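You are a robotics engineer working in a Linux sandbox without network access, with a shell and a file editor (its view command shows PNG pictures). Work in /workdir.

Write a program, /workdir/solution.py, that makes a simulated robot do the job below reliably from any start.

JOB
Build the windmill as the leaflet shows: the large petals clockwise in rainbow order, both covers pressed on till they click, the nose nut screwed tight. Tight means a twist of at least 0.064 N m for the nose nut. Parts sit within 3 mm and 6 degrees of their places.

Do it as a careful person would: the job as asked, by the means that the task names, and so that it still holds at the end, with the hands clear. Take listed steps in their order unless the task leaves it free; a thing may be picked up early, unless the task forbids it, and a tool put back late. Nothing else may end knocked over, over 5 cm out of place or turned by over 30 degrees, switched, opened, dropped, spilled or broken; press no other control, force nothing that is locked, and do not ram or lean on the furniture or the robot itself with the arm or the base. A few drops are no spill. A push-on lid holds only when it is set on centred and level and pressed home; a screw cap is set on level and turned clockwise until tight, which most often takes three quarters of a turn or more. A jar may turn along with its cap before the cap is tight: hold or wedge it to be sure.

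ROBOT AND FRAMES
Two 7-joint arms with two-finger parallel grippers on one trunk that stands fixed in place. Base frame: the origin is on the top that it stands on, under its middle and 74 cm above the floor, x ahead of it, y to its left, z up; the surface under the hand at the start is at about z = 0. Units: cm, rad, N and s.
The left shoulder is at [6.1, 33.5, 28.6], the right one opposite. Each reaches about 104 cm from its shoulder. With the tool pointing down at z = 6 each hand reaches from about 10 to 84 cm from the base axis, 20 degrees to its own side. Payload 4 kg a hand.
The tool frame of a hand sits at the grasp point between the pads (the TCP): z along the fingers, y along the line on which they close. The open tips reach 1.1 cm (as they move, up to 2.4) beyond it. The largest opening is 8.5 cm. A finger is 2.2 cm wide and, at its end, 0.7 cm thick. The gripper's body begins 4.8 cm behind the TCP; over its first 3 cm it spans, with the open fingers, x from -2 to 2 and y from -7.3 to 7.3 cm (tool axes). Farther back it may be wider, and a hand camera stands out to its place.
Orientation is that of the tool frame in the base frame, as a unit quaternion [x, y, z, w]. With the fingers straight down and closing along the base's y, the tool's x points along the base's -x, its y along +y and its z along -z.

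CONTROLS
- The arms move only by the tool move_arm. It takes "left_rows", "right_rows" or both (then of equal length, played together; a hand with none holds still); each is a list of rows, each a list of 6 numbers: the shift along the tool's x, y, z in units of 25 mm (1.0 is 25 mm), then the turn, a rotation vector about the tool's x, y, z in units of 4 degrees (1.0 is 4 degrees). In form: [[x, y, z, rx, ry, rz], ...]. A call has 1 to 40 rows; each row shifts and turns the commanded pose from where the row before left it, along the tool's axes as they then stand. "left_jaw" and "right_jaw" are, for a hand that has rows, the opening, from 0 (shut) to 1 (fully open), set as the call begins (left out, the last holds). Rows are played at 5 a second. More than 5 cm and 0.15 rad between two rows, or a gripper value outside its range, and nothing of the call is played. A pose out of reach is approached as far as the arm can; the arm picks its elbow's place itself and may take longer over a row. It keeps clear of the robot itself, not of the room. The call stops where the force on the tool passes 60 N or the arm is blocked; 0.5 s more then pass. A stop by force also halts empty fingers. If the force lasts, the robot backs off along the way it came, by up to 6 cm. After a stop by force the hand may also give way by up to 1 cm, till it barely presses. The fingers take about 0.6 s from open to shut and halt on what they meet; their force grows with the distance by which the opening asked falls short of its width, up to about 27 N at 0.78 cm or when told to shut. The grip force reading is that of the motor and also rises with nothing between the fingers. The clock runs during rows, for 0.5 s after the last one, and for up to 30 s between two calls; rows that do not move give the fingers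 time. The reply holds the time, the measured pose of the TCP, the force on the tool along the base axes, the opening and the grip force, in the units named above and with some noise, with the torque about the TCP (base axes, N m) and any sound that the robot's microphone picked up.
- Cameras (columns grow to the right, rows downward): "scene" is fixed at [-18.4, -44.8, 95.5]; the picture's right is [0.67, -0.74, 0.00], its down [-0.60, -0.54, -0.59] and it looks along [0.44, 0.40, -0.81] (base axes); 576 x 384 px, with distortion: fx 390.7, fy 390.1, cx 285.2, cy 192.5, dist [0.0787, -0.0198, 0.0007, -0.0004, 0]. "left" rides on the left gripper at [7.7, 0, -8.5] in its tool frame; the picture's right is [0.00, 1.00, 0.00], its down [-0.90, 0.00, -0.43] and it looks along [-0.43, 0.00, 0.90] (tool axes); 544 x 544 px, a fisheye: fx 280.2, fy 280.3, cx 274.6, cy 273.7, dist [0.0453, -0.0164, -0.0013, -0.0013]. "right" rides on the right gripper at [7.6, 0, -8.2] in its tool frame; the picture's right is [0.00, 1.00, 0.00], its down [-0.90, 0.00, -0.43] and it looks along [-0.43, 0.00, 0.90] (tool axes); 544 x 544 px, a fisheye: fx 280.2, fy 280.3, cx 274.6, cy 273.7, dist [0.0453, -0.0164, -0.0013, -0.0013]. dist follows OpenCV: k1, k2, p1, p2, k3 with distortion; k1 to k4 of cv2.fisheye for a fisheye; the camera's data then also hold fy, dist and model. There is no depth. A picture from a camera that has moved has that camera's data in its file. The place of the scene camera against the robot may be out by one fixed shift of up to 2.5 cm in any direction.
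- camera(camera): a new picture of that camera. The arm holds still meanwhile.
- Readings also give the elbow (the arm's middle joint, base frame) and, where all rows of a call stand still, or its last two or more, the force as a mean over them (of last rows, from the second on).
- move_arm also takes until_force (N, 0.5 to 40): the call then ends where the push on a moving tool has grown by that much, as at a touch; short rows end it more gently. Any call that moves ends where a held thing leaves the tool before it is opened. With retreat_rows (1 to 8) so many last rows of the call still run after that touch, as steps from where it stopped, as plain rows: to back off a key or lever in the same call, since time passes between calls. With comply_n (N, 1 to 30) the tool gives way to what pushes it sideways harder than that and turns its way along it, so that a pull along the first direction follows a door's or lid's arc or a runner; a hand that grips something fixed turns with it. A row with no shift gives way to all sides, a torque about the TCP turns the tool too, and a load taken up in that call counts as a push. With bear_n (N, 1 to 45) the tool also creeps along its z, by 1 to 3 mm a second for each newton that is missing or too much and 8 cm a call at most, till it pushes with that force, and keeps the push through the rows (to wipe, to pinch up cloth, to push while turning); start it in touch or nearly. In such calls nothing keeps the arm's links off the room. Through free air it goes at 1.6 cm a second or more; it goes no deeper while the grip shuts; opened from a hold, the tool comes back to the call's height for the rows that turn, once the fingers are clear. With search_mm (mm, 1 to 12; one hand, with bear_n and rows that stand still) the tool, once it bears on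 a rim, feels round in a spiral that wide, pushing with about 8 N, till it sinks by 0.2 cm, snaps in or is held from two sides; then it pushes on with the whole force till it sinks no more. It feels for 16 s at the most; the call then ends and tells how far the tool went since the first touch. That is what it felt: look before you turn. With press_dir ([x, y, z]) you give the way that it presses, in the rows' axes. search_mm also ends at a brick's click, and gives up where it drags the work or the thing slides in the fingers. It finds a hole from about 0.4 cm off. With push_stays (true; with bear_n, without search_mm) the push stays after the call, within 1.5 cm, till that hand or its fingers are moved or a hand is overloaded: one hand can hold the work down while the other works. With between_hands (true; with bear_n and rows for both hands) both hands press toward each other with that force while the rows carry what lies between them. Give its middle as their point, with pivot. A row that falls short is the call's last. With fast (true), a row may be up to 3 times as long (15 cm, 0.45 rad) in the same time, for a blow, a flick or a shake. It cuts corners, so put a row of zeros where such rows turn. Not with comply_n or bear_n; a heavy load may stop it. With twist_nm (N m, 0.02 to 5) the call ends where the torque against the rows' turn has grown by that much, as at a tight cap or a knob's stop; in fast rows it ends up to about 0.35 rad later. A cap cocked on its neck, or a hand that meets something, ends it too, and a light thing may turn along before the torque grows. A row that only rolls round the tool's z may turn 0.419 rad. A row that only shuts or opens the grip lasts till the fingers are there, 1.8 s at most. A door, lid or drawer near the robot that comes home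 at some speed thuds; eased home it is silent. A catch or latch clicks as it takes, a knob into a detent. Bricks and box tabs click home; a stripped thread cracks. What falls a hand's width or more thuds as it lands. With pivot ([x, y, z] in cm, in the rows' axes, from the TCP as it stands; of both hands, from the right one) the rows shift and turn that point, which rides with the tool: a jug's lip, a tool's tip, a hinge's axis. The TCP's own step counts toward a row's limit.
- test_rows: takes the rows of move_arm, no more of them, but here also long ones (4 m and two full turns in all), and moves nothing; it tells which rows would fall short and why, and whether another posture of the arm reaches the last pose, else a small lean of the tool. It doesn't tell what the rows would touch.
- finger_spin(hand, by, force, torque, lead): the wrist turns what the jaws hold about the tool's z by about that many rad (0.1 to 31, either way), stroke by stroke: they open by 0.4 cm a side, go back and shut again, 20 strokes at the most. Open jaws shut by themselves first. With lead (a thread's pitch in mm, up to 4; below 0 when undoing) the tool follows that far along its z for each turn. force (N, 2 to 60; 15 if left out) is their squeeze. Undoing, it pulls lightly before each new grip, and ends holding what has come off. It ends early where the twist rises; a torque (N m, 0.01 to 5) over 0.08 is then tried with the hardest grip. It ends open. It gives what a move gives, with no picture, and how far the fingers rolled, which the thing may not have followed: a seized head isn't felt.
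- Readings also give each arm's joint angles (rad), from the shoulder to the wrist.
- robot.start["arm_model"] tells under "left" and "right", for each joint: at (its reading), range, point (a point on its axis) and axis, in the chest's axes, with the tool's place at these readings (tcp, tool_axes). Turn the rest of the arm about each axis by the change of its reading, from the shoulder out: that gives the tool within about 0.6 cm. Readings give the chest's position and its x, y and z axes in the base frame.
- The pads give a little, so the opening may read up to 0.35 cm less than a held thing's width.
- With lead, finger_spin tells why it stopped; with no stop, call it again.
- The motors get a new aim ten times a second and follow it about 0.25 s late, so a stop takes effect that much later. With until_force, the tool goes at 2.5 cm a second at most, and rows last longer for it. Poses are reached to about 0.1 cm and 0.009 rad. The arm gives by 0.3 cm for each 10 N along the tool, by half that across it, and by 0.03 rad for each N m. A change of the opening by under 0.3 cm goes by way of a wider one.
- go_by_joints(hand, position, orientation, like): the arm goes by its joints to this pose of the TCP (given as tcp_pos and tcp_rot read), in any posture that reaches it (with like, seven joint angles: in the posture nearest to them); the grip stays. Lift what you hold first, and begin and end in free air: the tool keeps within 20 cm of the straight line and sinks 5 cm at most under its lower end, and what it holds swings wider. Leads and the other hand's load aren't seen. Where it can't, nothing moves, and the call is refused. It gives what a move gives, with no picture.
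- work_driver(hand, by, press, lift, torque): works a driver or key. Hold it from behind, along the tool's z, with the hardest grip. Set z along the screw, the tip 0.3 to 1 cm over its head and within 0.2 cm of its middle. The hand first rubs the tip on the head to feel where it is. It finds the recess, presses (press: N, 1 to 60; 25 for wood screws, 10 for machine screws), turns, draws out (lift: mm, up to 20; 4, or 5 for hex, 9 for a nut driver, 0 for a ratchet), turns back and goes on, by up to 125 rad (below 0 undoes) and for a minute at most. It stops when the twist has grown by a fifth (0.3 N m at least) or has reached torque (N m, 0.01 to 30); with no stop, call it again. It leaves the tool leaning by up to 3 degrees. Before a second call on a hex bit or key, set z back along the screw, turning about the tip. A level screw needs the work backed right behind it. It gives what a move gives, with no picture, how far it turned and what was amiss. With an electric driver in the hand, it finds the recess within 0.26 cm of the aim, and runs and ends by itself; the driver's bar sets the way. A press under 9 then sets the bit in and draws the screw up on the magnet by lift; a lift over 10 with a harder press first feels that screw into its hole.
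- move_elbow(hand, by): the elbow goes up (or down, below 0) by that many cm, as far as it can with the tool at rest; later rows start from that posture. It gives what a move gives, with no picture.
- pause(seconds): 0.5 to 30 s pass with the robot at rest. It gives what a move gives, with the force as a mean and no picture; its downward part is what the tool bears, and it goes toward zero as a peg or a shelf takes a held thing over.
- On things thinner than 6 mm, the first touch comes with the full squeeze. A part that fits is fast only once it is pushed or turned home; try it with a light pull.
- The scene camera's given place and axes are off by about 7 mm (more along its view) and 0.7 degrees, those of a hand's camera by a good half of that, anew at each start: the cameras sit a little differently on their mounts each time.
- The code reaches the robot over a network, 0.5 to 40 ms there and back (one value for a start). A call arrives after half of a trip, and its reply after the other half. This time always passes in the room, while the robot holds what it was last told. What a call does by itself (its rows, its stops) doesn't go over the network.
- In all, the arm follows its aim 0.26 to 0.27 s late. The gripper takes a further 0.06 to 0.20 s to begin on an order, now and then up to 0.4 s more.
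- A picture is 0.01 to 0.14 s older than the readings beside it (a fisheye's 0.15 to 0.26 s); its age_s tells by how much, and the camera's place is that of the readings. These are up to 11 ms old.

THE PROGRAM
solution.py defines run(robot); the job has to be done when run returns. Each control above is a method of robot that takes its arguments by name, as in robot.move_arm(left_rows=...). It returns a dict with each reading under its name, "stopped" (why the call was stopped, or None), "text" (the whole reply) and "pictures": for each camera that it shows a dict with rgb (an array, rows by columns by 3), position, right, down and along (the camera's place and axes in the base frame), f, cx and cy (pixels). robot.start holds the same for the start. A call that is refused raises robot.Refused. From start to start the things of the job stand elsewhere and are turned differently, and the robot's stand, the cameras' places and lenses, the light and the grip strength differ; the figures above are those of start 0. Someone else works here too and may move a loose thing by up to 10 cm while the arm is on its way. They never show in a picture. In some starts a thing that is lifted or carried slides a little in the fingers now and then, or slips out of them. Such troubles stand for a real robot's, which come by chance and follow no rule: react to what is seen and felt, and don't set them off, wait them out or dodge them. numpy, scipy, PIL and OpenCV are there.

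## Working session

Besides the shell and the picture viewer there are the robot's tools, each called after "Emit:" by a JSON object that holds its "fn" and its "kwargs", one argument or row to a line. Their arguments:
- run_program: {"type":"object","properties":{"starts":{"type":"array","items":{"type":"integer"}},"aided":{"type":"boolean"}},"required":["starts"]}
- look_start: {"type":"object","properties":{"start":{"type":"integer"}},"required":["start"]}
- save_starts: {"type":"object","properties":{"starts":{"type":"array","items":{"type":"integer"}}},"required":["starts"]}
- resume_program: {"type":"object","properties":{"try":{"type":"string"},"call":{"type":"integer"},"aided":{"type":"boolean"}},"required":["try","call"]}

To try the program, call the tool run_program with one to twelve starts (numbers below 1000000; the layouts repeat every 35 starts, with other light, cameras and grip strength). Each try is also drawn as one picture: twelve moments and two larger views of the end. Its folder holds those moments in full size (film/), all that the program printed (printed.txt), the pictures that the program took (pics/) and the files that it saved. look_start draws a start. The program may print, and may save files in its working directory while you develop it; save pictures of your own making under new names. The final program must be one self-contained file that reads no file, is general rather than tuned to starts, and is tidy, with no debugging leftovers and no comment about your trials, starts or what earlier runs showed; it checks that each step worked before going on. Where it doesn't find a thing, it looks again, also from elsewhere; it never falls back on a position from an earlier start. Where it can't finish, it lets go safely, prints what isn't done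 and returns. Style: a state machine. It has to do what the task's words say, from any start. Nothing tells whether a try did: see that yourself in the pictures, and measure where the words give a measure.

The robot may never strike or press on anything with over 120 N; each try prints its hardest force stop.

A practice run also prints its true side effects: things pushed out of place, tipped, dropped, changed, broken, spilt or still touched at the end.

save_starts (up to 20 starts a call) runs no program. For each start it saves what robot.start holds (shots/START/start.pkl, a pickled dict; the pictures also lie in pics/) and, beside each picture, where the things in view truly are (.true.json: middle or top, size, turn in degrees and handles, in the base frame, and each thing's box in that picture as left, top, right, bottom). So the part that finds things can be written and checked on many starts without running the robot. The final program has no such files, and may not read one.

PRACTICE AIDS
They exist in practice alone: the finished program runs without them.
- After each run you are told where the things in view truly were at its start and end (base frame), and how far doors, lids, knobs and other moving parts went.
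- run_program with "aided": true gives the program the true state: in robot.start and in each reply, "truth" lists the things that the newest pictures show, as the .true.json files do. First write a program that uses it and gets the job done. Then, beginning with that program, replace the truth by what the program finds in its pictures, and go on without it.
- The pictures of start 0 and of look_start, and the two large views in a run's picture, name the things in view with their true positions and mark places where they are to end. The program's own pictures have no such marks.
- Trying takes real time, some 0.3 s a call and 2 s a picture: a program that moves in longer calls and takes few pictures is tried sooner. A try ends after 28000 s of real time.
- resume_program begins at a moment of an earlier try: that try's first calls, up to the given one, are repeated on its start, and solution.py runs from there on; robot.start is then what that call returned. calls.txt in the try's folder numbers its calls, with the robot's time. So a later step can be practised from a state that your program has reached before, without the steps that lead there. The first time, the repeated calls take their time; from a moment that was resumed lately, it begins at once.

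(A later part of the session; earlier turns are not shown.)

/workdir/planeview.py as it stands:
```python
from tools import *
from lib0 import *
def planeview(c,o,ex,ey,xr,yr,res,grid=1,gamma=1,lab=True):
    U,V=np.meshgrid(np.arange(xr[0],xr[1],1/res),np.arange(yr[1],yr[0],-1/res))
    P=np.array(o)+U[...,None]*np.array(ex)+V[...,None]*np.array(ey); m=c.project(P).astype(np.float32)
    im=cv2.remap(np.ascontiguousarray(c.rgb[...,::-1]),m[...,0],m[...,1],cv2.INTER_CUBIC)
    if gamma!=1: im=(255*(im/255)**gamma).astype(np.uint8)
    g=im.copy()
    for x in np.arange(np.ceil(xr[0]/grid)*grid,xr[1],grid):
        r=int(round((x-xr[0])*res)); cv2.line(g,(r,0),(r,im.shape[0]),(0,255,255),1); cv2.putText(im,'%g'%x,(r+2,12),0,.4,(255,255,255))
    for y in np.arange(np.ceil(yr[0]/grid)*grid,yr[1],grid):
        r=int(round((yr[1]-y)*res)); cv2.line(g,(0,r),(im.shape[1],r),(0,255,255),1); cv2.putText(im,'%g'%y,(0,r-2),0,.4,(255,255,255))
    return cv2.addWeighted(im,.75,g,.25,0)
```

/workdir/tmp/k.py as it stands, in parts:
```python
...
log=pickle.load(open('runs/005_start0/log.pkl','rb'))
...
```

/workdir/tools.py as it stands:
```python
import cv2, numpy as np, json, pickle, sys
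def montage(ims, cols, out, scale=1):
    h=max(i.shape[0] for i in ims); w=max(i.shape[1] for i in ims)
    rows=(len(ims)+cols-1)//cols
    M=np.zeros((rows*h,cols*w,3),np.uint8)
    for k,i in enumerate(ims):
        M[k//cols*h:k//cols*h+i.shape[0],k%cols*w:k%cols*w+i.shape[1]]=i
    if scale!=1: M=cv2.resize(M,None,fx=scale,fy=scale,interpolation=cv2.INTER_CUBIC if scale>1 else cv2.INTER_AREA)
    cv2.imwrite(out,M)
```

View /workdir/tmp/m.png

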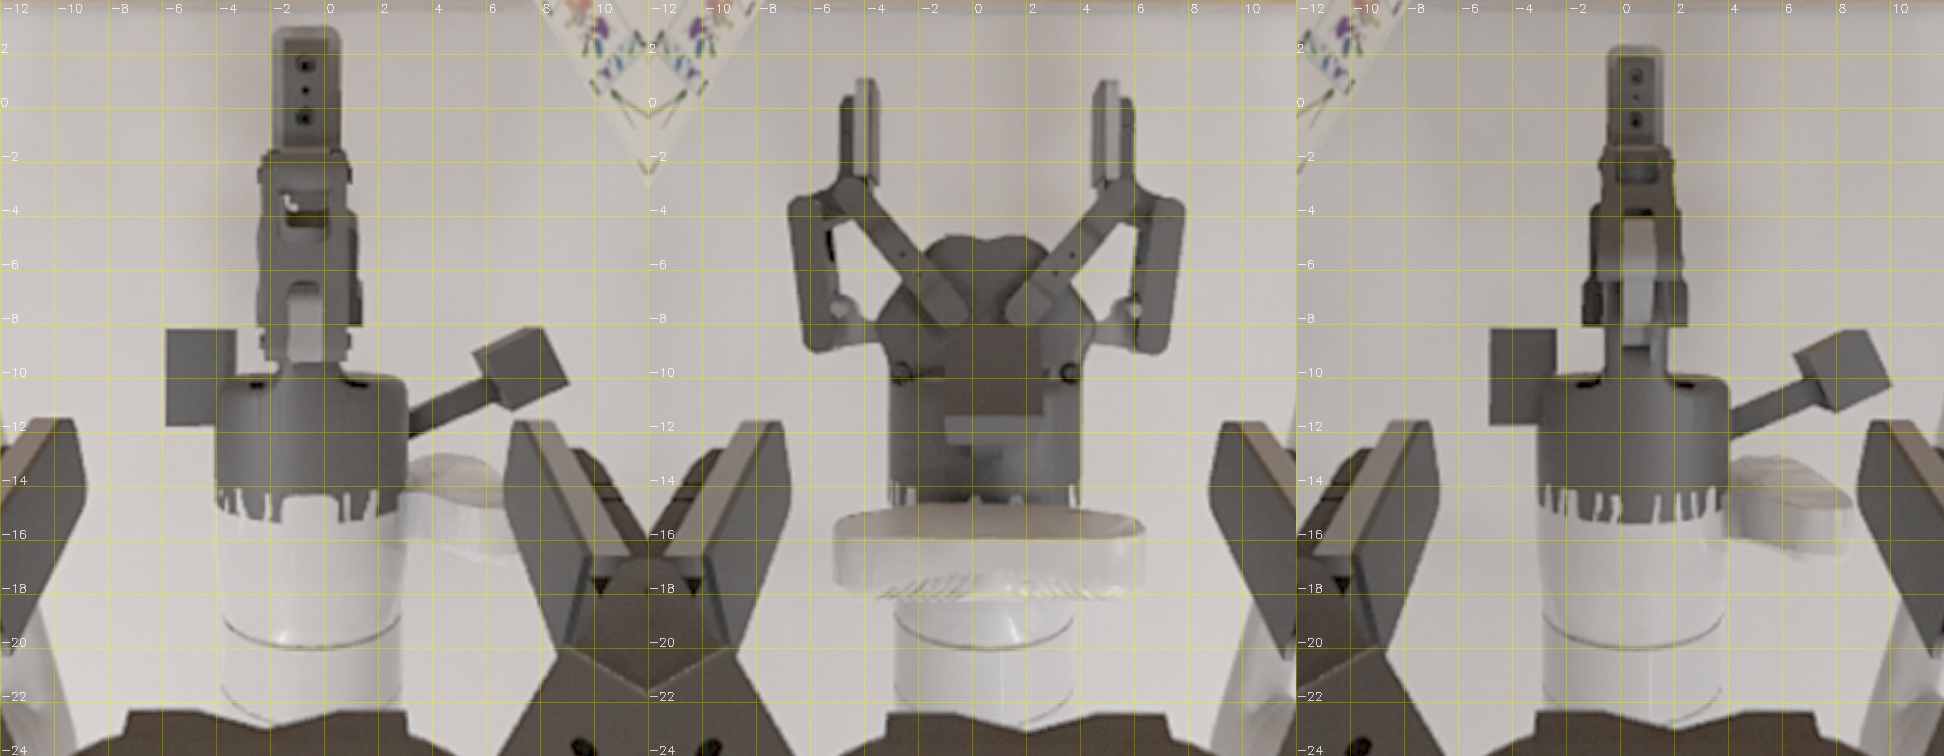

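View /workdir/tmp/m2.png

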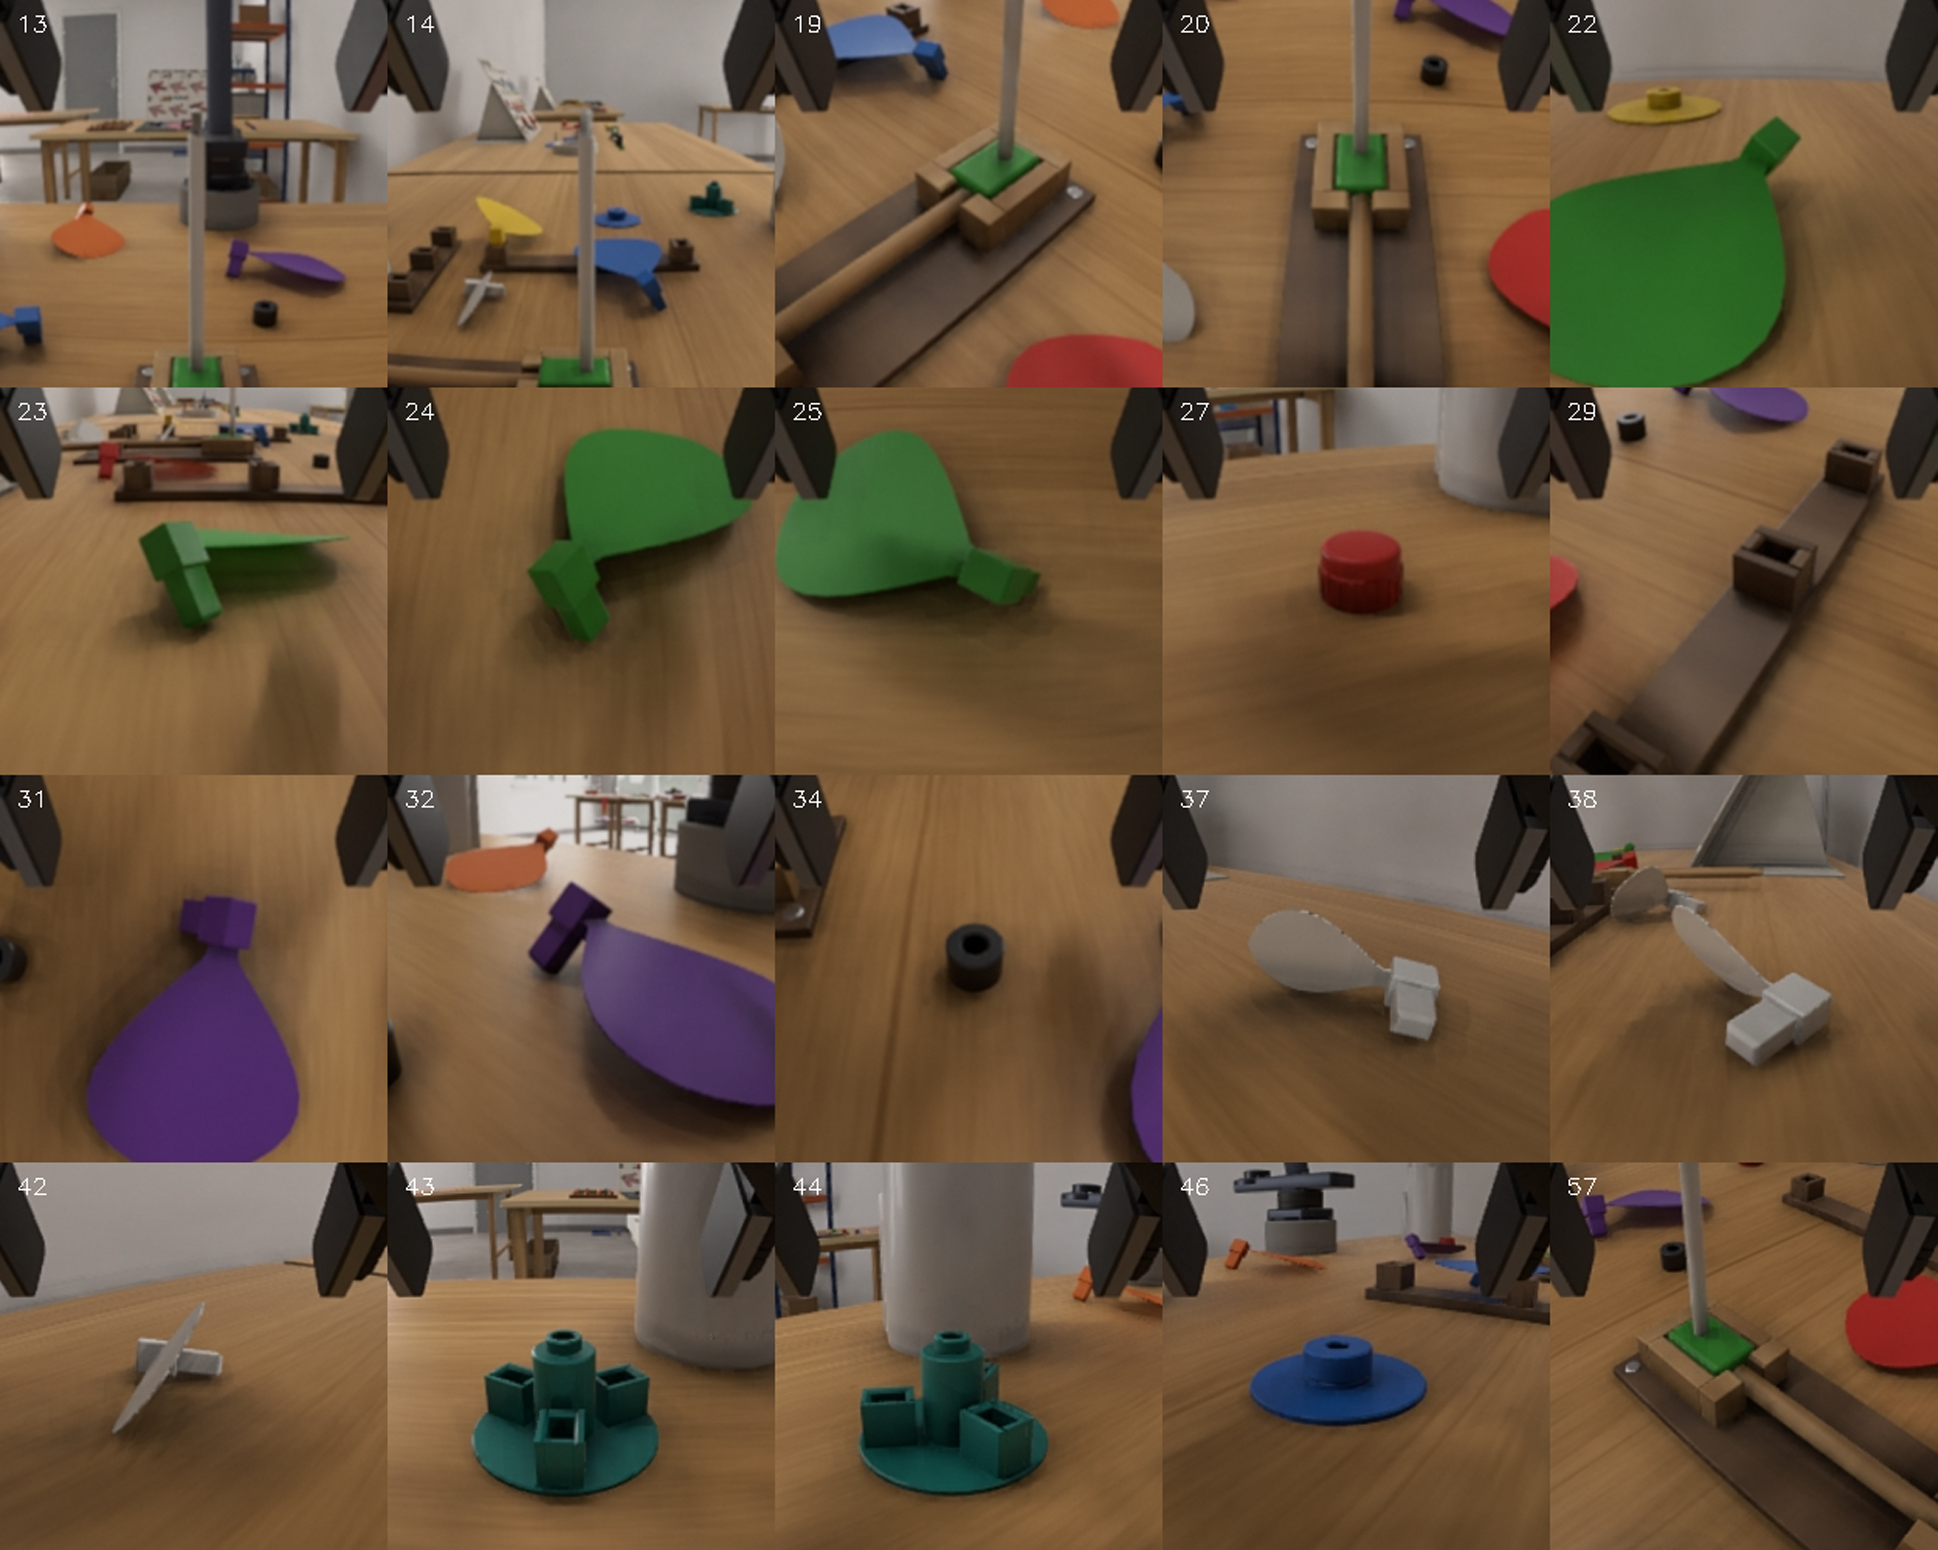

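```bash
mkdir -p /workdir/src; cd /workdir; cat > src/a_geom.py <<'EOF'
import math
from dataclasses import dataclass, field

import cv2
import numpy as np
from scipy.spatial import ConvexHull, cKDTree
from scipy.spatial.transform import Rotation

# ----------------------------------------------------------------------------------------------
# Geometry. Lengths are in cm, angles in rad; a pose is a 4 x 4 matrix.
# ----------------------------------------------------------------------------------------------

rad = math.radians
X, Y, Z = np.eye(3)


def unit(v):
    return v / (np.linalg.norm(v, axis=-1, keepdims=True) + 1e-12)


def length(v):
    return np.linalg.norm(v, axis=-1)


def wrap(angle, period=2 * np.pi):
    return (angle + period / 2) % period - period / 2


def pose(position=(0, 0, 0), rotation=None):
    t = np.eye(4)
    t[:3, 3] = position
    if rotation is not None:
        t[:3, :3] = rotation
    return t


def shift(x=0.0, y=0.0, z=0.0):
    return pose((x, y, z))


def turn(vector):
    return pose(rotation=cv2.Rodrigues(np.asarray(vector, float))[0])


def turn_vector(t):
    return Rotation.from_matrix(t[..., :3, :3]).as_rotvec()


def inverse(t):
    out = np.zeros_like(t)
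    out[..., :3, :3] = np.swapaxes(t[..., :3, :3], -1, -2)
    out[..., :3, 3] = -np.einsum("...ji,...j->...i", t[..., :3, :3], t[..., :3, 3])
    out[..., 3, 3] = 1
    return out


def apply(t, points):
    return np.asarray(points, float) @ t[:3, :3].T + t[:3, 3]


def twist(six):
    """The pose made of a shift (first three) and a rotation vector (last three)."""
    return shift(*six[:3]) @ turn(six[3:])


def untwist(t):
    return np.r_[t[:3, 3], turn_vector(t)]


def gap(a, b):
    """Distance and angle between two poses."""
    six = untwist(inverse(a) @ b)
    return length(six[:3]), length(six[3:])


def moved(t, vector):
    """The pose shifted along the base axes."""
    return pose(vector) @ t


def yaw_of(t):
    return math.atan2(t[1, 0] - t[0, 1], t[0, 0] + t[1, 1])


def tilt_of(t):
    return math.acos(np.clip(t[2, 2], -1, 1))


DOWN = turn(np.pi * Y)
EOF
cat > src/b_shape.py <<'EOF'


# ----------------------------------------------------------------------------------------------
# Shapes: unions of convex solids, with the edges that a camera can see on them
# ----------------------------------------------------------------------------------------------

def box(x, y, z):
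    return np.array([[a, b, c] for a in x for b in y for c in z], float)


def circle(radius, z, n=32):
    a = np.arange(n) * 2 * np.pi / n
    return np.c_[radius * np.cos(a), radius * np.sin(a), np.full(n, z)]


def drum(*rings, n=32):
    """A round solid through rings given as (radius, height)."""
    return np.concatenate([circle(r, z, n) for r, z in rings])


def oblong(x, y, z):
    return np.array([[x[0], y[0], z], [x[1], y[0], z], [x[1], y[1], z], [x[0], y[1], z]], float)


class Shape:
    """solids: convex point sets. rims: outlines of holes, open upward. sheets: outlines of thin blades."""

    def __init__(self, solids, rims=(), sheets=(), spacing=0.14):
        self.solids = list(solids) + [np.r_[s + 0.04 * self._normal(s), s - 0.04 * self._normal(s)] for s in sheets]
        self.hulls = [ConvexHull(s) for s in self.solids]
        planes = [np.unique(h.equations.round(5), axis=0) for h in self.hulls[:len(solids)]]
        planes += [self._sheet_planes(s) for s in sheets]
        self.planes = np.concatenate(planes)
        self.first_plane = np.cumsum([0] + [len(p) for p in planes[:-1]])
        edges = []
        for points, hull in zip(solids, self.hulls):
            edges += self._hull_edges(points, hull)
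        for ring in rims:
            edges += [(a, b, Z, Z, True) for a, b in zip(ring, np.roll(ring, -1, 0))]
        for ring in sheets:
            n = self._normal(ring)
            edges += [(a, b, n, -n, True) for a, b in zip(ring, np.roll(ring, -1, 0))]
        a, b, n1, n2, sharp = (np.array(column) for column in zip(*edges))
        counts = np.maximum(1, np.round(length(b - a) / spacing)).astype(int)
        which = np.repeat(np.arange(len(a)), counts)
        along = np.concatenate([(np.arange(c) + 0.5) / c for c in counts])
        self.points = a[which] + (b - a)[which] * along[:, None]
        self.tangents = unit(b - a)[which]
        self.normals = n1[which], n2[which]
        self.sharp = sharp[which]
        corners = np.concatenate(self.solids)
        self.corners = corners[ConvexHull(corners).vertices]
        self.middle = (corners.min(0) + corners.max(0)) / 2
        self.radius = length(corners - self.middle).max()
        self._cloud = None

    @staticmethod
    def _normal(ring):
        return unit(np.cross(ring - ring.mean(0), np.roll(ring, -1, 0) - ring.mean(0)).sum(0))

    def _sheet_planes(self, ring):
        n, middle = self._normal(ring), ring.mean(0)
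        flat = ring - np.outer((ring - middle) @ n, n)
        prism = ConvexHull(np.r_[flat + 0.03 * n, flat - 0.03 * n])
        return np.unique(prism.equations.round(5), axis=0)

    @staticmethod
    def _hull_edges(points, hull):
        edges = []
        for i, (face, near) in enumerate(zip(hull.simplices, hull.neighbors)):
            for k in range(3):
                n1, n2 = hull.equations[i, :3], hull.equations[near[k], :3]
                if near[k] > i and n1 @ n2 < 0.9999:
                    edges.append((points[face[k - 1]], points[face[k - 2]], n1, n2, n1 @ n2 < 0.5))
        return edges

    def hits(self, eye, points, short=0.0):
        """Whether the lines from the eye to the points, less a last bit, pass through the shape."""
        rays = points - eye
        far = length(rays)
        rays = rays / far[:, None]
        to_middle = self.middle - eye
        near = length(np.cross(rays, to_middle)) < self.radius
        out = np.zeros(len(points), bool)
        if near.any():
            slope = rays[near] @ self.planes[:, :3].T
            slope[np.abs(slope) < 1e-9] = 1e-9
            at = -(self.planes[:, :3] @ eye + self.planes[:, 3] + 0.012) / slope
            enter = np.maximum.reduceat(np.where(slope < 0, at, 0), self.first_plane, axis=1)
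            leave = np.minimum.reduceat(np.where(slope > 0, at, 1e9), self.first_plane, axis=1)
            out[near] = ((enter < leave) & (enter < (far[near] - short)[:, None])).any(1)
        return out

    @property
    def cloud(self):
        """Points all over the surface, about 3 mm apart."""
        if self._cloud is None:
            found = []
            for points, hull in zip(self.solids, self.hulls):
                for a, b, c in points[hull.simplices]:
                    n = int(max(length(b - a), length(c - a), length(c - b)) / 0.2) + 1
                    u, v = np.mgrid[0:n + 1, 0:n + 1].reshape(2, -1) / n
                    keep = u + v <= 1 + 1e-9
                    found.append(a + np.outer(u[keep], b - a) + np.outer(v[keep], c - a))
            found = np.concatenate(self.solids + found)
            self._cloud = found[np.unique(np.floor(found / 0.3), axis=0, return_index=True)[1]]
        return self._cloud
EOF
cat > src/c_view.py <<'EOF'


# ----------------------------------------------------------------------------------------------
# Pictures
# ----------------------------------------------------------------------------------------------

class Mount:
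    """How a camera truly sits against the place that its pictures report."""

    def __init__(self):
        self.error = np.eye(4)


class View:
    """One picture from a fisheye hand camera."""

    def __init__(self, picture, mount):
        u, _, vt = np.linalg.svd(np.array([picture["right"], picture["down"], picture["along"]], float).T)
        self.reported = pose(picture["position"], u @ vt)
        self.mount = mount
        self.focal = np.array([picture["f"], picture["fy"]])
        self.centre = np.array([picture["cx"], picture["cy"]])
        self.lens = np.asarray(picture["dist"], float)[:4]
        self.rgb = np.asarray(picture["rgb"])
        self.size = np.array(self.rgb.shape[1::-1])
        self._smooth = None

    @property
    def pose(self):
        return self.reported @ self.mount.error

    @property
    def smooth(self):
        if self._smooth is None:
            self._smooth = cv2.GaussianBlur(self.rgb.astype(np.float32), (0, 0), 0.6)
        return self._smooth

    def _stretch(self, angle):
        return 1 + angle ** 2 * np.polyval(self.lens[::-1], angle ** 2)

    def pixels_of_local(self, local):
        side = np.hypot(local[..., 0], local[..., 1]) + 1e-9
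        angle = np.minimum(np.arctan2(side, local[..., 2]), 1.45)
        return local[..., :2] * (angle * self._stretch(angle) / side)[..., None] * self.focal + self.centre

    def pixels(self, points):
        return self.pixels_of_local(apply(inverse(self.pose), points))

    def rays(self, pixels):
        flat = (np.asarray(pixels, float) - self.centre) / self.focal
        bent = length(flat) + 1e-9
        angle = bent
        for _ in range(6):
            angle = bent / self._stretch(angle)
        local = np.concatenate([flat * (np.sin(angle) / bent)[..., None], np.cos(angle)[..., None]], -1)
        return local @ self.pose[:3, :3].T

    def on_level(self, pixels, z):
        rays, eye = self.rays(pixels), self.pose[:3, 3]
        return eye + rays * ((z - eye[2]) / np.minimum(rays[..., 2], -1e-3))[..., None]

    def inside(self, pixels, border=4):
        square = ((pixels > border) & (pixels < self.size - border)).all(-1)
        return square & (length((pixels - self.centre) / self.focal) < 1.06)


def sample(image, pixels):
    flat = pixels.reshape(len(pixels), -1, 2).astype(np.float32)
    out = cv2.remap(image, flat[..., 0], flat[..., 1], cv2.INTER_LINEAR, borderMode=cv2.BORDER_REPLICATE)
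    return out.reshape(pixels.shape[:-1] + image.shape[2:])
EOF
cat > fit0.py <<'EOF'
exec(open('/workdir/src/a_geom.py').read()); exec(open('/workdir/src/b_shape.py').read()); exec(open('/workdir/src/c_view.py').read())
import pickle, json
from tools import montage
np.set_printoptions(precision=3,suppress=True,linewidth=170)
mounts={'left':Mount(),'right':Mount()}
logs=pickle.load(open('runs/006_start0/log.pkl','rb'))+pickle.load(open('runs/005_start0/log.pkl','rb'))
V=[View(e['pic'],mounts[e['hand']]) for e in logs]
for v,e in zip(V,logs): v.hand=e['hand']; v.name=e['name']
def grip_mask(v):
    m=np.zeros((544,544),np.uint8)
    cv2.fillPoly(m,[np.array([[0,400],[60,365],[130,350],[135,325],[165,303],[205,305],[208,350],[195,385],[215,420],[335,420],[365,385],[352,350],[358,305],[395,303],[425,325],[440,355],[500,360],[544,400],[544,544],[0,544]])],1)
    return m
GM=grip_mask(None)
def visible(shape,T,v,others=(),creases=True):
    eye=apply(inverse(T),v.pose[:3,3]); to=unit(eye-shape.points)
    d1=(to*shape.normals[0]).sum(1); d2=(to*shape.normals[1]).sum(1)
    sil=d1*d2<0; cre=shape.sharp&(d1>.2)&(d2>.2)&creases
    i=np.flatnonzero(sil|cre); i=i[~shape.hits(eye,shape.points[i],.1)]
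    P=apply(T,shape.points[i]); uv=v.pixels(P); ok=v.inside(uv)
    ok[ok]&=GM[uv[ok,1].astype(int),uv[ok,0].astype(int)]==0
    for s2,T2 in others:
        Ti=inverse(T2); ok&=~s2.hits(apply(Ti,v.pose[:3,3]),apply(Ti,P),.1)
    return i[ok],sil[i[ok]]
def measure(v,P,Tn,reach):
    uv=v.pixels(P); t=unit(v.pixels(P+.01*Tn)-uv); n=np.c_[-t[:,1],t[:,0]]
    s=np.arange(-reach-1,reach+1.01,.5)
    pix=uv[:,None,None]+n[:,None,None]*s[None,:,None,None]+t[:,None,None]*np.array([-1,0,1.])[None,None,:,None]
    prof=sample(v.smooth,pix).mean(2); g=length(prof[:,2:]-prof[:,:-2]); s=s[1:-1]
    peak=(g[:,1:-1]>=g[:,2:])&(g[:,1:-1]>g[:,:-2]); sc=peak*g[:,1:-1]*np.exp(-.5*(s[1:-1]/(.7*reach))**2)
    k=sc.argmax(1)+1; r=np.arange(len(k)); a,b,c=g[r,k-1],g[r,k],g[r,k+1]
    off=s[k]+.25*(a-c)/np.minimum(a-2*b+c,-1e-6)
    w=np.clip((b-2)/10,0,1)*(sc.max(1)>0)
    return uv+n*np.clip(off,-reach,reach)[:,None],n,w
def draw(v,items,centre,half,zoom):
    c=v.pixels(np.array(centre,float)); M=np.array([[zoom,0,zoom*(half-c[0])],[0,zoom,zoom*(half-c[1])]])
    im=cv2.warpAffine(v.rgb[...,::-1].copy(),M,(int(2*half*zoom),)*2,flags=cv2.INTER_CUBIC)
    im=(255*(im/255)**.75).astype(np.uint8)
    for s,T in items:
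        i,sil=visible(s,T,v,[x for x in items if x[0] is not s])
        for p,q in zip(v.pixels(apply(T,s.points[i]))@M[:,:2].T+M[:,2],sil): cv2.circle(im,(int(p[0]*8),int(p[1]*8)),8,(255,0,255) if q else (255,255,0),-1,cv2.LINE_AA,3)
    return im[::-1,::-1].copy()
def best_views(centre,n,maxd=30):
    out=[]
    for k,v in enumerate(V):
        uv=v.pixels(np.array(centre,float)); d=length(v.pose[:3,3]-centre)
        if v.inside(uv,30) and not GM[int(uv[1]),int(uv[0])] and d<maxd: out.append((d,k))
    return [k for d,k in sorted(out)[:n]]
EOF
cat > tmp/t1.py <<'EOF'
exec(open('fit0.py').read())
from scipy.optimize import least_squares
# coarse calibration from blob centres of simple parts with known places
things={'nut':([14.3,20.1,.9],lambda h,s,v:((h<6)|(h>172))&(s>130),1.6),'collar':([25.2,1.9,.7],lambda h,s,v:(v<45),1.2),'scover':([29.9,-36.7,.2],lambda h,s,v:(h>100)&(h<120)&(s>100),3.2),'lcover':([32.6,48.1,.2],lambda h,s,v:(h>21)&(h<32)&(s>170),4.1)}
obs=[]
for k,v in enumerate(V):
    hsv=cv2.cvtColor(v.rgb,cv2.COLOR_RGB2HSV)
    for n,(c,f,r) in things.items():
        uv=v.pixels(np.array(c)); d=length(v.pose[:3,3]-c); rp=r/d*280
        if not v.inside(uv,rp+10) or GM[max(0,int(uv[1]-rp-8)):int(uv[1]+rp+8),max(0,int(uv[0]-rp-8)):int(uv[0]+rp+8)].any() or d>45 or v.pose[2,3]/d<.45: continue
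        m=f(*np.moveaxis(hsv,2,0)).astype(np.uint8); m=cv2.morphologyEx(m,cv2.MORPH_CLOSE,np.ones((5,5)))
        N,L,S,C=cv2.connectedComponentsWithStats(m); 
        good=[i for i in range(1,N) if length(C[i]-uv)<20 and .3<S[i,4]/(np.pi*rp*rp)<1.3]
        if len(good)==1: obs.append((k,np.array(c),C[good[0]]))
for h in mounts:
    O=[o for o in obs if V[o[0]].hand==h]
    def res(x):
        mounts[h].error=twist(x); return np.concatenate([V[k].pixels(c)-uv for k,c,uv in O])
    r=least_squares(res,np.zeros(6),loss='soft_l1'); print(h,len(O),r.x,np.median(np.abs(res(r.x))))
pickle.dump({h:m.error for h,m in mounts.items()},open('tmp/mounts0.pkl','wb'))
EOF
python3 tmp/t1.py
```

```text
left 26 [ 0.17  -0.299 -0.569 -0.003 -0.     0.006] 0.871693848851038
right 17 [-0.639  0.426 -1.253  0.004  0.004 -0.006] 0.5832203519941004
```

```bash
cd /workdir; cat > tmp/t2.py <<'EOF'
exec(open('fit0.py').read())
for h,e in pickle.load(open('tmp/mounts0.pkl','rb')).items(): mounts[h].error=e
class C:
    def __init__(s,v): s.project=v.pixels; s.rgb=v.rgb
from planeview import planeview
def side(k,c,xr,zr,res,g=.5):
    v=V[k]; d=np.array(c)-v.pose[:3,3]; ex=unit(np.cross(d,Z)); return planeview(C(v),[c[0],c[1],0],ex,Z,xr,zr,res,g,.7)
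def top(k,c,z,r,res,g=.5): return planeview(C(V[k]),[c[0],c[1],z],X,Y,(-r,r),(-r,r),res,g,.7)
ims=[top(58,[19.7,33.6],1.9,5,48),side(64,[19.7,33.6,0],(-5,5),(-3,7),48),side(43,[16.1,-41.2,0],(-5,5),(-3,7),48),side(46,[29.9,-36.7,0],(-5,5),(-3,7),48),
 side(14,[34,-3,0],(-2.5,2.5),(11.5,16.5),96),side(14,[34,-3,0],(-5,5),(-2,8),48),top(20,[35,-3],2.6,5,48),side(27,[14.3,20.1,0],(-2.5,2.5),(-2,3),96),
 top(20,[42,-3],.5,14,17,2),top(28,[33.6,15],.5,12,20,2),top(58+32,[33.6,-21.5],.5,12,20,2),top(58+32,[49,-17],.5,10,24,2)]
montage(ims,4,'tmp/m.png')
EOF
python3 tmp/t2.py
```

```text
(no output)
```

View /workdir/tmp/m.png

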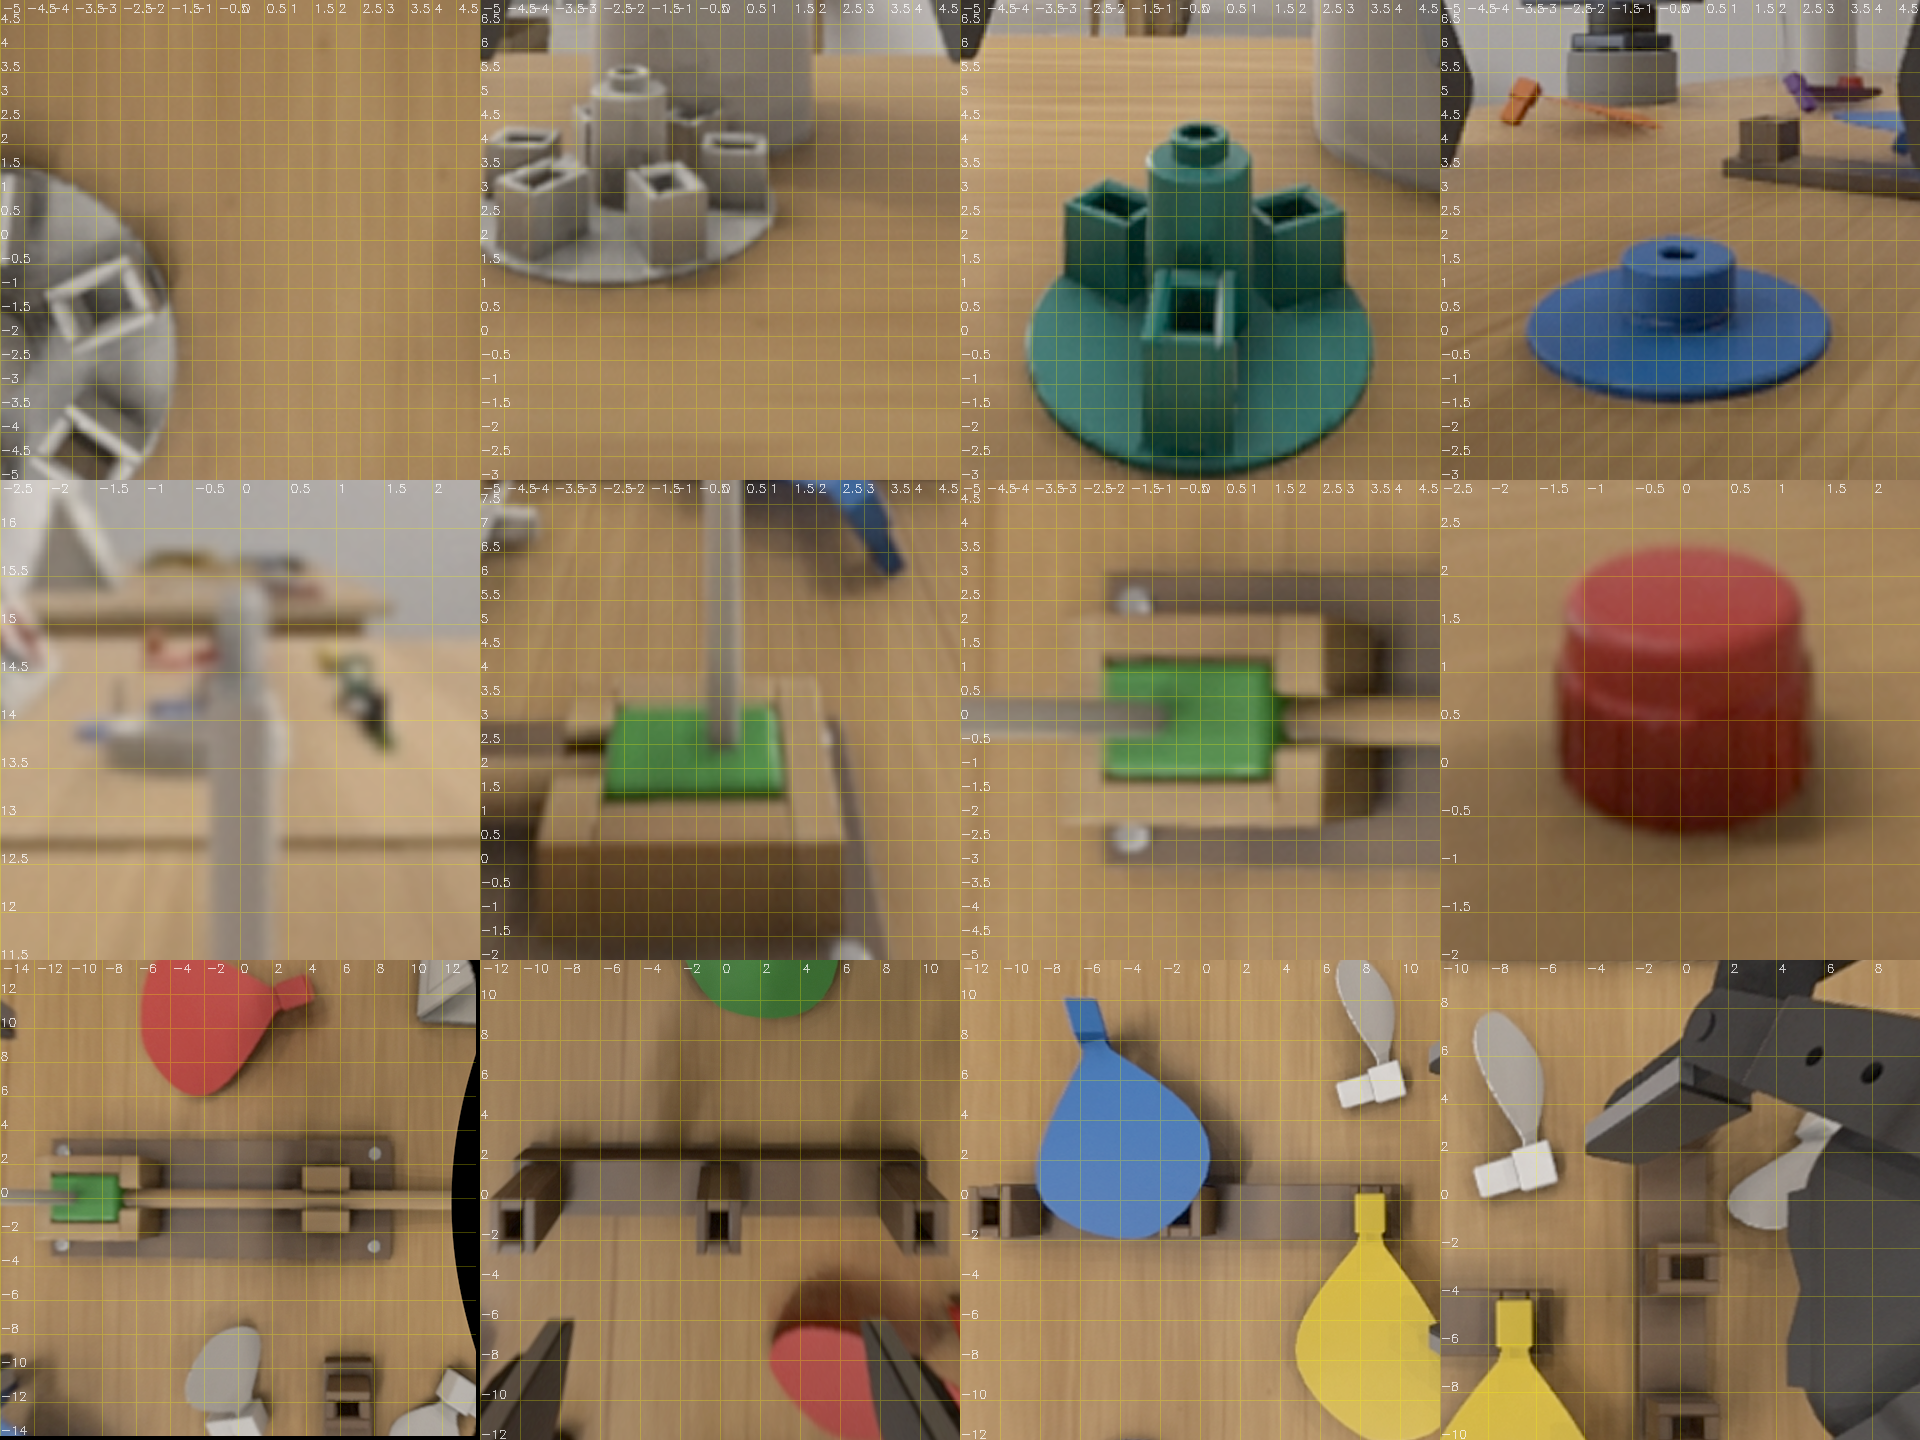

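```bash
cd /workdir; cat > ba.py <<'EOF'
exec(open('fit0.py').read())
from scipy.interpolate import CubicSpline
def hub(n):
    def f(p):
        S=[drum((p['r'],0),(p['r'],p['t']),n=64),drum((p['br'],p['t']),(p['br'],p['bz'])),drum((p['nr'],p['bz']),(p['nr'],p['nz']))]; rims=[circle(p['bore'],p['nz'])]
        for k in range(n):
            T=turn(Z*2*np.pi*k/n)@shift(p['sr'])
            S.append(apply(T,box((-p['sx'],p['sx']),(-p['sy'],p['sy']),(p['t'],p['sz'])))); rims.append(apply(T,oblong((-p['hx'],p['hx']),(-p['hy'],p['hy']),p['sz'])))
        return Shape(S,rims)
    return f
def cover(p): return Shape([drum((p['r'],0),(p['r'],p['t']),n=64),drum((p['kr'],p['t']),(p['kr'],p['kz']))],[circle(p['bore'],p['kz'])])
def collar(p): return Shape([drum((p['r'],0),(p['r'],p['h']))],[circle(p['bore'],p['h'])])
def nut(p): return Shape([drum((p['r'],0),(p['r'],p['h1'])),drum((p['r2'],p['h1']),(p['r2'],p['h']))])
def cradle(p):
    S=[box((p['x0'],p['x1']),(-p['w'],p['w']),(0,p['t'])),box((p['g0'],p['g1']),(-p['gw'],p['gw']),(p['t'],p['gz'])),
       drum((p['ar'],p['gz']),(p['ar'],p['az']),n=16),drum((p['tr'],p['az']),(p['tr'],p['tz']),n=16),
       box((p['c0'],p['c1']),(-p['cw'],p['cw']),(p['t'],p['cz'])),
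       apply(shift(0,0,p['sz'])@turn(Y*np.pi/2),drum((p['sr'],p['g1']),(p['sr'],25),(.1,27.3),n=16)),
       box((p['d0'],p['d1']),(p['dy0'],p['dy1']),(p['t'],p['dz'])),box((p['d0'],p['d1']),(-p['dy1'],-p['dy0']),(p['t'],p['dz']))]
    return Shape(S)
def rack(p):
    S=[box((-p['l'],p['l']),(-p['w'],p['w']),(0,p['t']))]
    for k in (-1,0,1): S.append(box((k*p['d']-p['sx'],k*p['d']+p['sx']),(-p['sy'],p['sy']),(p['t'],p['sz'])))
    return Shape(S)
US=np.array([0,.05,.12,.2,.3,.42,.54,.66,.77,.86,.93,.975])
def outline(p):
    n=len(US); L=p['L']; x=p['x0']+US*L
    a=np.c_[x,[p[f'wa{i}'] for i in range(n)],[p[f'ha{i}'] for i in range(n)]]; b=np.c_[x,[-p[f'wb{i}'] for i in range(n)],[p[f'hb{i}'] for i in range(n)]]
    K=np.r_[a,[[p['x0']+L,0,p['ht']]],b[::-1]]
    return apply(shift(0,0,p['bz'])@turn(X*p['pitch']),K)
def petal(p):
    K=outline(p); t=np.arange(len(K)); ring=CubicSpline(np.r_[0,np.cumsum(length(np.diff(K,axis=0)))],K)(np.interp(np.arange(0,len(K)-.99,1/3),t,np.r_[0,np.cumsum(length(np.diff(K,axis=0)))]))
    return Shape([box((-p['hx'],p['hx']),(-p['hy'],p['hy']),(0,p['hz'])),box((-p['px'],p['px']),(-p['py'],p['py']),(-p['pz'],0))],sheets=[ring])
def petal0(L,W,pitch,**k):
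    w=np.interp(US,[0,.05,.3,.5,.62,.77,.9,.975],[.13,.16,.62,.93,1,.9,.62,.3])*W
    p=dict(hx=.75,hy=.6,hz=1.3,px=.6,py=.4,pz=1.5,x0=.75,L=L,bz=.65,pitch=pitch,ht=0); p.update(k)
    for i in range(len(US)): p[f'wa{i}']=p[f'wb{i}']=w[i]; p[f'ha{i}']=p[f'hb{i}']=0
    return p
BUILD=dict(lhub=hub(6),shub=hub(3),lcover=cover,scover=cover,collar=collar,nut=nut,cradle=cradle,rack=rack,srack=rack,lpetal=petal,spetal=petal)
def zyx(c,yaw,pitch=0,roll=0): return shift(*c)@turn(Z*rad(yaw))@turn(Y*rad(pitch))@turn(X*rad(roll))
def fresh():
    P=dict(lhub=dict(r=4.4,t=.2,br=1.05,bz=3.55,nr=.6,nz=4.05,bore=.4,sr=3.3,sx=.95,sy=.72,sz=1.9,hx=.75,hy=.52),
      shub=dict(r=3.5,t=.2,br=1.05,bz=3.55,nr=.6,nz=4.05,bore=.4,sr=2.4,sx=.95,sy=.72,sz=1.9,hx=.75,hy=.52),
      lcover=dict(r=4,t=.2,kr=1.12,kz=1.5,bore=.4),scover=dict(r=3.1,t=.2,kr=1.12,kz=1.5,bore=.4),collar=dict(r=.9,h=1.4,bore=.4),nut=dict(r=1.3,h1=1.1,r2=1.2,h=1.8),
      cradle=dict(x0=-2.6,x1=16.8,w=3.4,t=.6,g0=-1.2,g1=2.3,gw=1.2,gz=2.6,ar=.3,az=14.2,tr=.25,tz=15.3,c0=-2.2,c1=3.3,cw=2.2,cz=2.4,sz=1.6,sr=.45,d0=11,d1=13,dy0=.55,dy1=1.6,dz=2.2),
      rack=dict(l=9.9,w=1.35,t=.6,d=8.5,sx=.95,sy=1.2,sz=2.2),srack=dict(l=7.5,w=1.35,t=.6,d=6,sx=.95,sy=1.2,sz=2.2),
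      lpetal=petal0(9.2,4.1,rad(34)),spetal=petal0(5,2.3,rad(-34)))
    def lp(c,yaw,roll): return zyx(c,yaw,0,roll)@shift(-4.6,0,-.65)
    O=dict(lhub=['lhub',zyx([13.7,30.9,0],85),'B'],lhubA=['lhub',zyx([19.7,33.6,0],82),'A'],shub=['shub',zyx([16.1,-41.2,0],-1),''],lcover=['lcover',zyx([32.6,48.1,0],0),''],scover=['scover',zyx([29.9,-36.7,0],0),''],
      collar=['collar',zyx([25.2,1.9,0],0),''],nut=['nut',zyx([14.3,20.1,0],0),''],cradle=['cradle',zyx([34,-3,0],0),''],
      rackL=['rack',zyx([33.4,16,0],0),''],rackR=['rack',zyx([33.4,-22,0],0),''],srack=['srack',zyx([48.8,-19,0],90),''],
      yellow=['lpetal',zyx([41.9,-22,2.4],-90,3),''],green=['lpetal',zyx([36.2,29.1,1.2],-125,6,-38)@shift(-4.6,0,-.65),''],purple=['lpetal',zyx([17.5,5.1,1.2],80,6,-38)@shift(-4.6,0,-.65),''],
      red=['lpetal',zyx([41.2,7.5,1.2],-170,6,-38)@shift(-4.6,0,-.65),''],blue=['lpetal',zyx([30.4,-18,2.3],-74,-5,-27)@shift(-4.6,0,-.65),''],
      s1=['spetal',zyx([59.1,-31.5,1.4],138,-15,-81)@shift(-2.5,0,-.3),''],s2=['spetal',zyx([41.6,-13.5,1.4],106,-15,-81)@shift(-2.5,0,-.3),''],s3=['spetal',zyx([53.9,-16.3,1.4],-124,-15,-81)@shift(-2.5,0,-.3),''])
    return P,O
def views_for(o,n=8,maxd=30):
    sh=SH[o[0]]; ks=best_views(apply(o[1],sh.middle),99,maxd)
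    ks=[k for k in ks if not(o[2]=='A' and k>=58) and not (o[2]=='B' and k<58)]
    keep=[]
    for k in ks:
        if all(gap(V[k].pose,V[j].pose)[0]>1.5 for j in keep): keep.append(k)
    return keep[:n]
def show(names,n=4,out='tmp/m.png',size=480,focus=None):
    ims=[]
    for name in names:
        o=O[name]; sh=SH[o[0]]; c=apply(o[1],sh.middle if focus is None else focus[0]); r=sh.radius if focus is None else focus[1]; ks=views_for(o,n)
        for k in ks:
            half=min(270,1.05*r/length(V[k].pose[:3,3]-c)*280+5); im=cv2.resize(draw(V[k],[(sh,o[1])],c,half,size/2/half),(size,size)); cv2.putText(im,f'{name} {k}',(5,20),0,.6,(255,255,255),1); ims.append(im)
        ims+=[np.zeros((size,size,3),np.uint8)]*(-len(ks)%4)
    montage(ims,4,out)
def load():
    global P,O,SH
    P,O,M=pickle.load(open('tmp/ba.pkl','rb'))
    for h in M: mounts[h].error=M[h]
    SH={k:BUILD[k](p) for k,p in P.items()}
def save(): pickle.dump((P,O,{h:m.error for h,m in mounts.items()}),open('tmp/ba.pkl','wb'))
def adjust(names,reach,shape=(),mount=False,nv=10,prior=.1,maxd=30):
    idx={}; n=0
    for name in names: idx[name]=n; n+=6
    for h in mounts: idx[h]=n; n+=6
    pert={}
    for kind,keys in dict(shape).items():
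        for key in keys:
            idx[kind,key]=n; n+=1; s=BUILD[kind]({**P[kind],key:P[kind][key]+.002}); b=SH[kind]
            f=lambda s: np.c_[s.points,.3*np.abs(s.tangents),.05*(s.normals[0]+s.normals[1])]
            pert[kind,key]=s.points[cKDTree(f(s)).query(f(b))[1]]
    H=np.zeros((n,n)); g=np.zeros(n); rep={}
    for name in names:
        kind,T,_=O[name]; sh=SH[kind]; allr=[]
        for k in views_for(O[name],nv,maxd):
            v=V[k]; i,sil=visible(sh,T,v,[(SH[o[0]],o[1]) for m,o in O.items() if m!=name and o[2]!=('B' if k<58 else 'A') and o[0] in('lpetal','spetal','cradle')])
            if len(i)<5: continue
            Pw=apply(T,sh.points[i]); tgt,nn,w=measure(v,Pw,sh.tangents[i]@T[:3,:3].T,reach)
            f=lambda Q:((v.pixels(Q)-tgt)*nn).sum(1); r=f(Pw); J=np.zeros((len(i),n))
            for a in range(6):
                e=np.eye(6)[a]*1e-4; J[:,idx[name]+a]=(f(apply(T@twist(e),sh.points[i]))-r)/1e-4
                if mount:
                    E=v.mount.error; v.mount.error=E@twist(e); J[:,idx[v.hand]+a]=(f(Pw)-r)/1e-4; v.mount.error=E
            for (kd,key),pp in pert.items():
                if kd==kind: J[:,idx[kd,key]]=np.clip((f(apply(T,pp[i]))-r)/.002,-200,200)
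            w=w/(1+(r/(reach/4))**2)*min(1,20/length(v.pose[:3,3]-T[:3,3]))**2; H+=J.T@(J*w[:,None]); g+=J.T@(w*r); allr.append(r)
        rep[name]=round(float(np.median(np.abs(np.concatenate(allr)))),2) if allr else None
        a=idx[name]; H[a:a+6,a:a+6]+=np.diag([10,10,10,100,100,100])
        if 'petal' not in kind:
            e=np.r_[T[2,3],turn_vector(turn(-Z*yaw_of(T))@T)[:2]]; H[a+2:a+5,a+2:a+5]+=np.eye(3)*1e9; g[a+2:a+5]+=1e9*e
    for key,a in idx.items():
        if isinstance(key,tuple): H[a,a]+=1/prior**2
    x=-np.linalg.solve(H+1e-3*np.eye(n),g)
    for name in names: O[name][1]=O[name][1]@twist(x[idx[name]:idx[name]+6])
    if mount:
        for h in mounts: mounts[h].error=mounts[h].error@twist(x[idx[h]:idx[h]+6])
    for key,a in idx.items():
        if isinstance(key,tuple): P[key[0]][key[1]]+=x[a]
    for kind in dict(shape): SH[kind]=BUILD[kind](P[kind])
    return rep
def pp(kind): print(kind,{k:round(float(v),3) for k,v in P[kind].items()})
EOF
cat > tmp/t3.py <<'EOF'
exec(open('ba.py').read())
for h,e in pickle.load(open('tmp/mounts0.pkl','rb')).items(): mounts[h].error=e
P,O=fresh(); SH={k:BUILD[k](p) for k,p in P.items()}; save()
show(['lhub','shub','green','s1'])
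EOF
python3 tmp/t3.py
```

```text
(no output)
```

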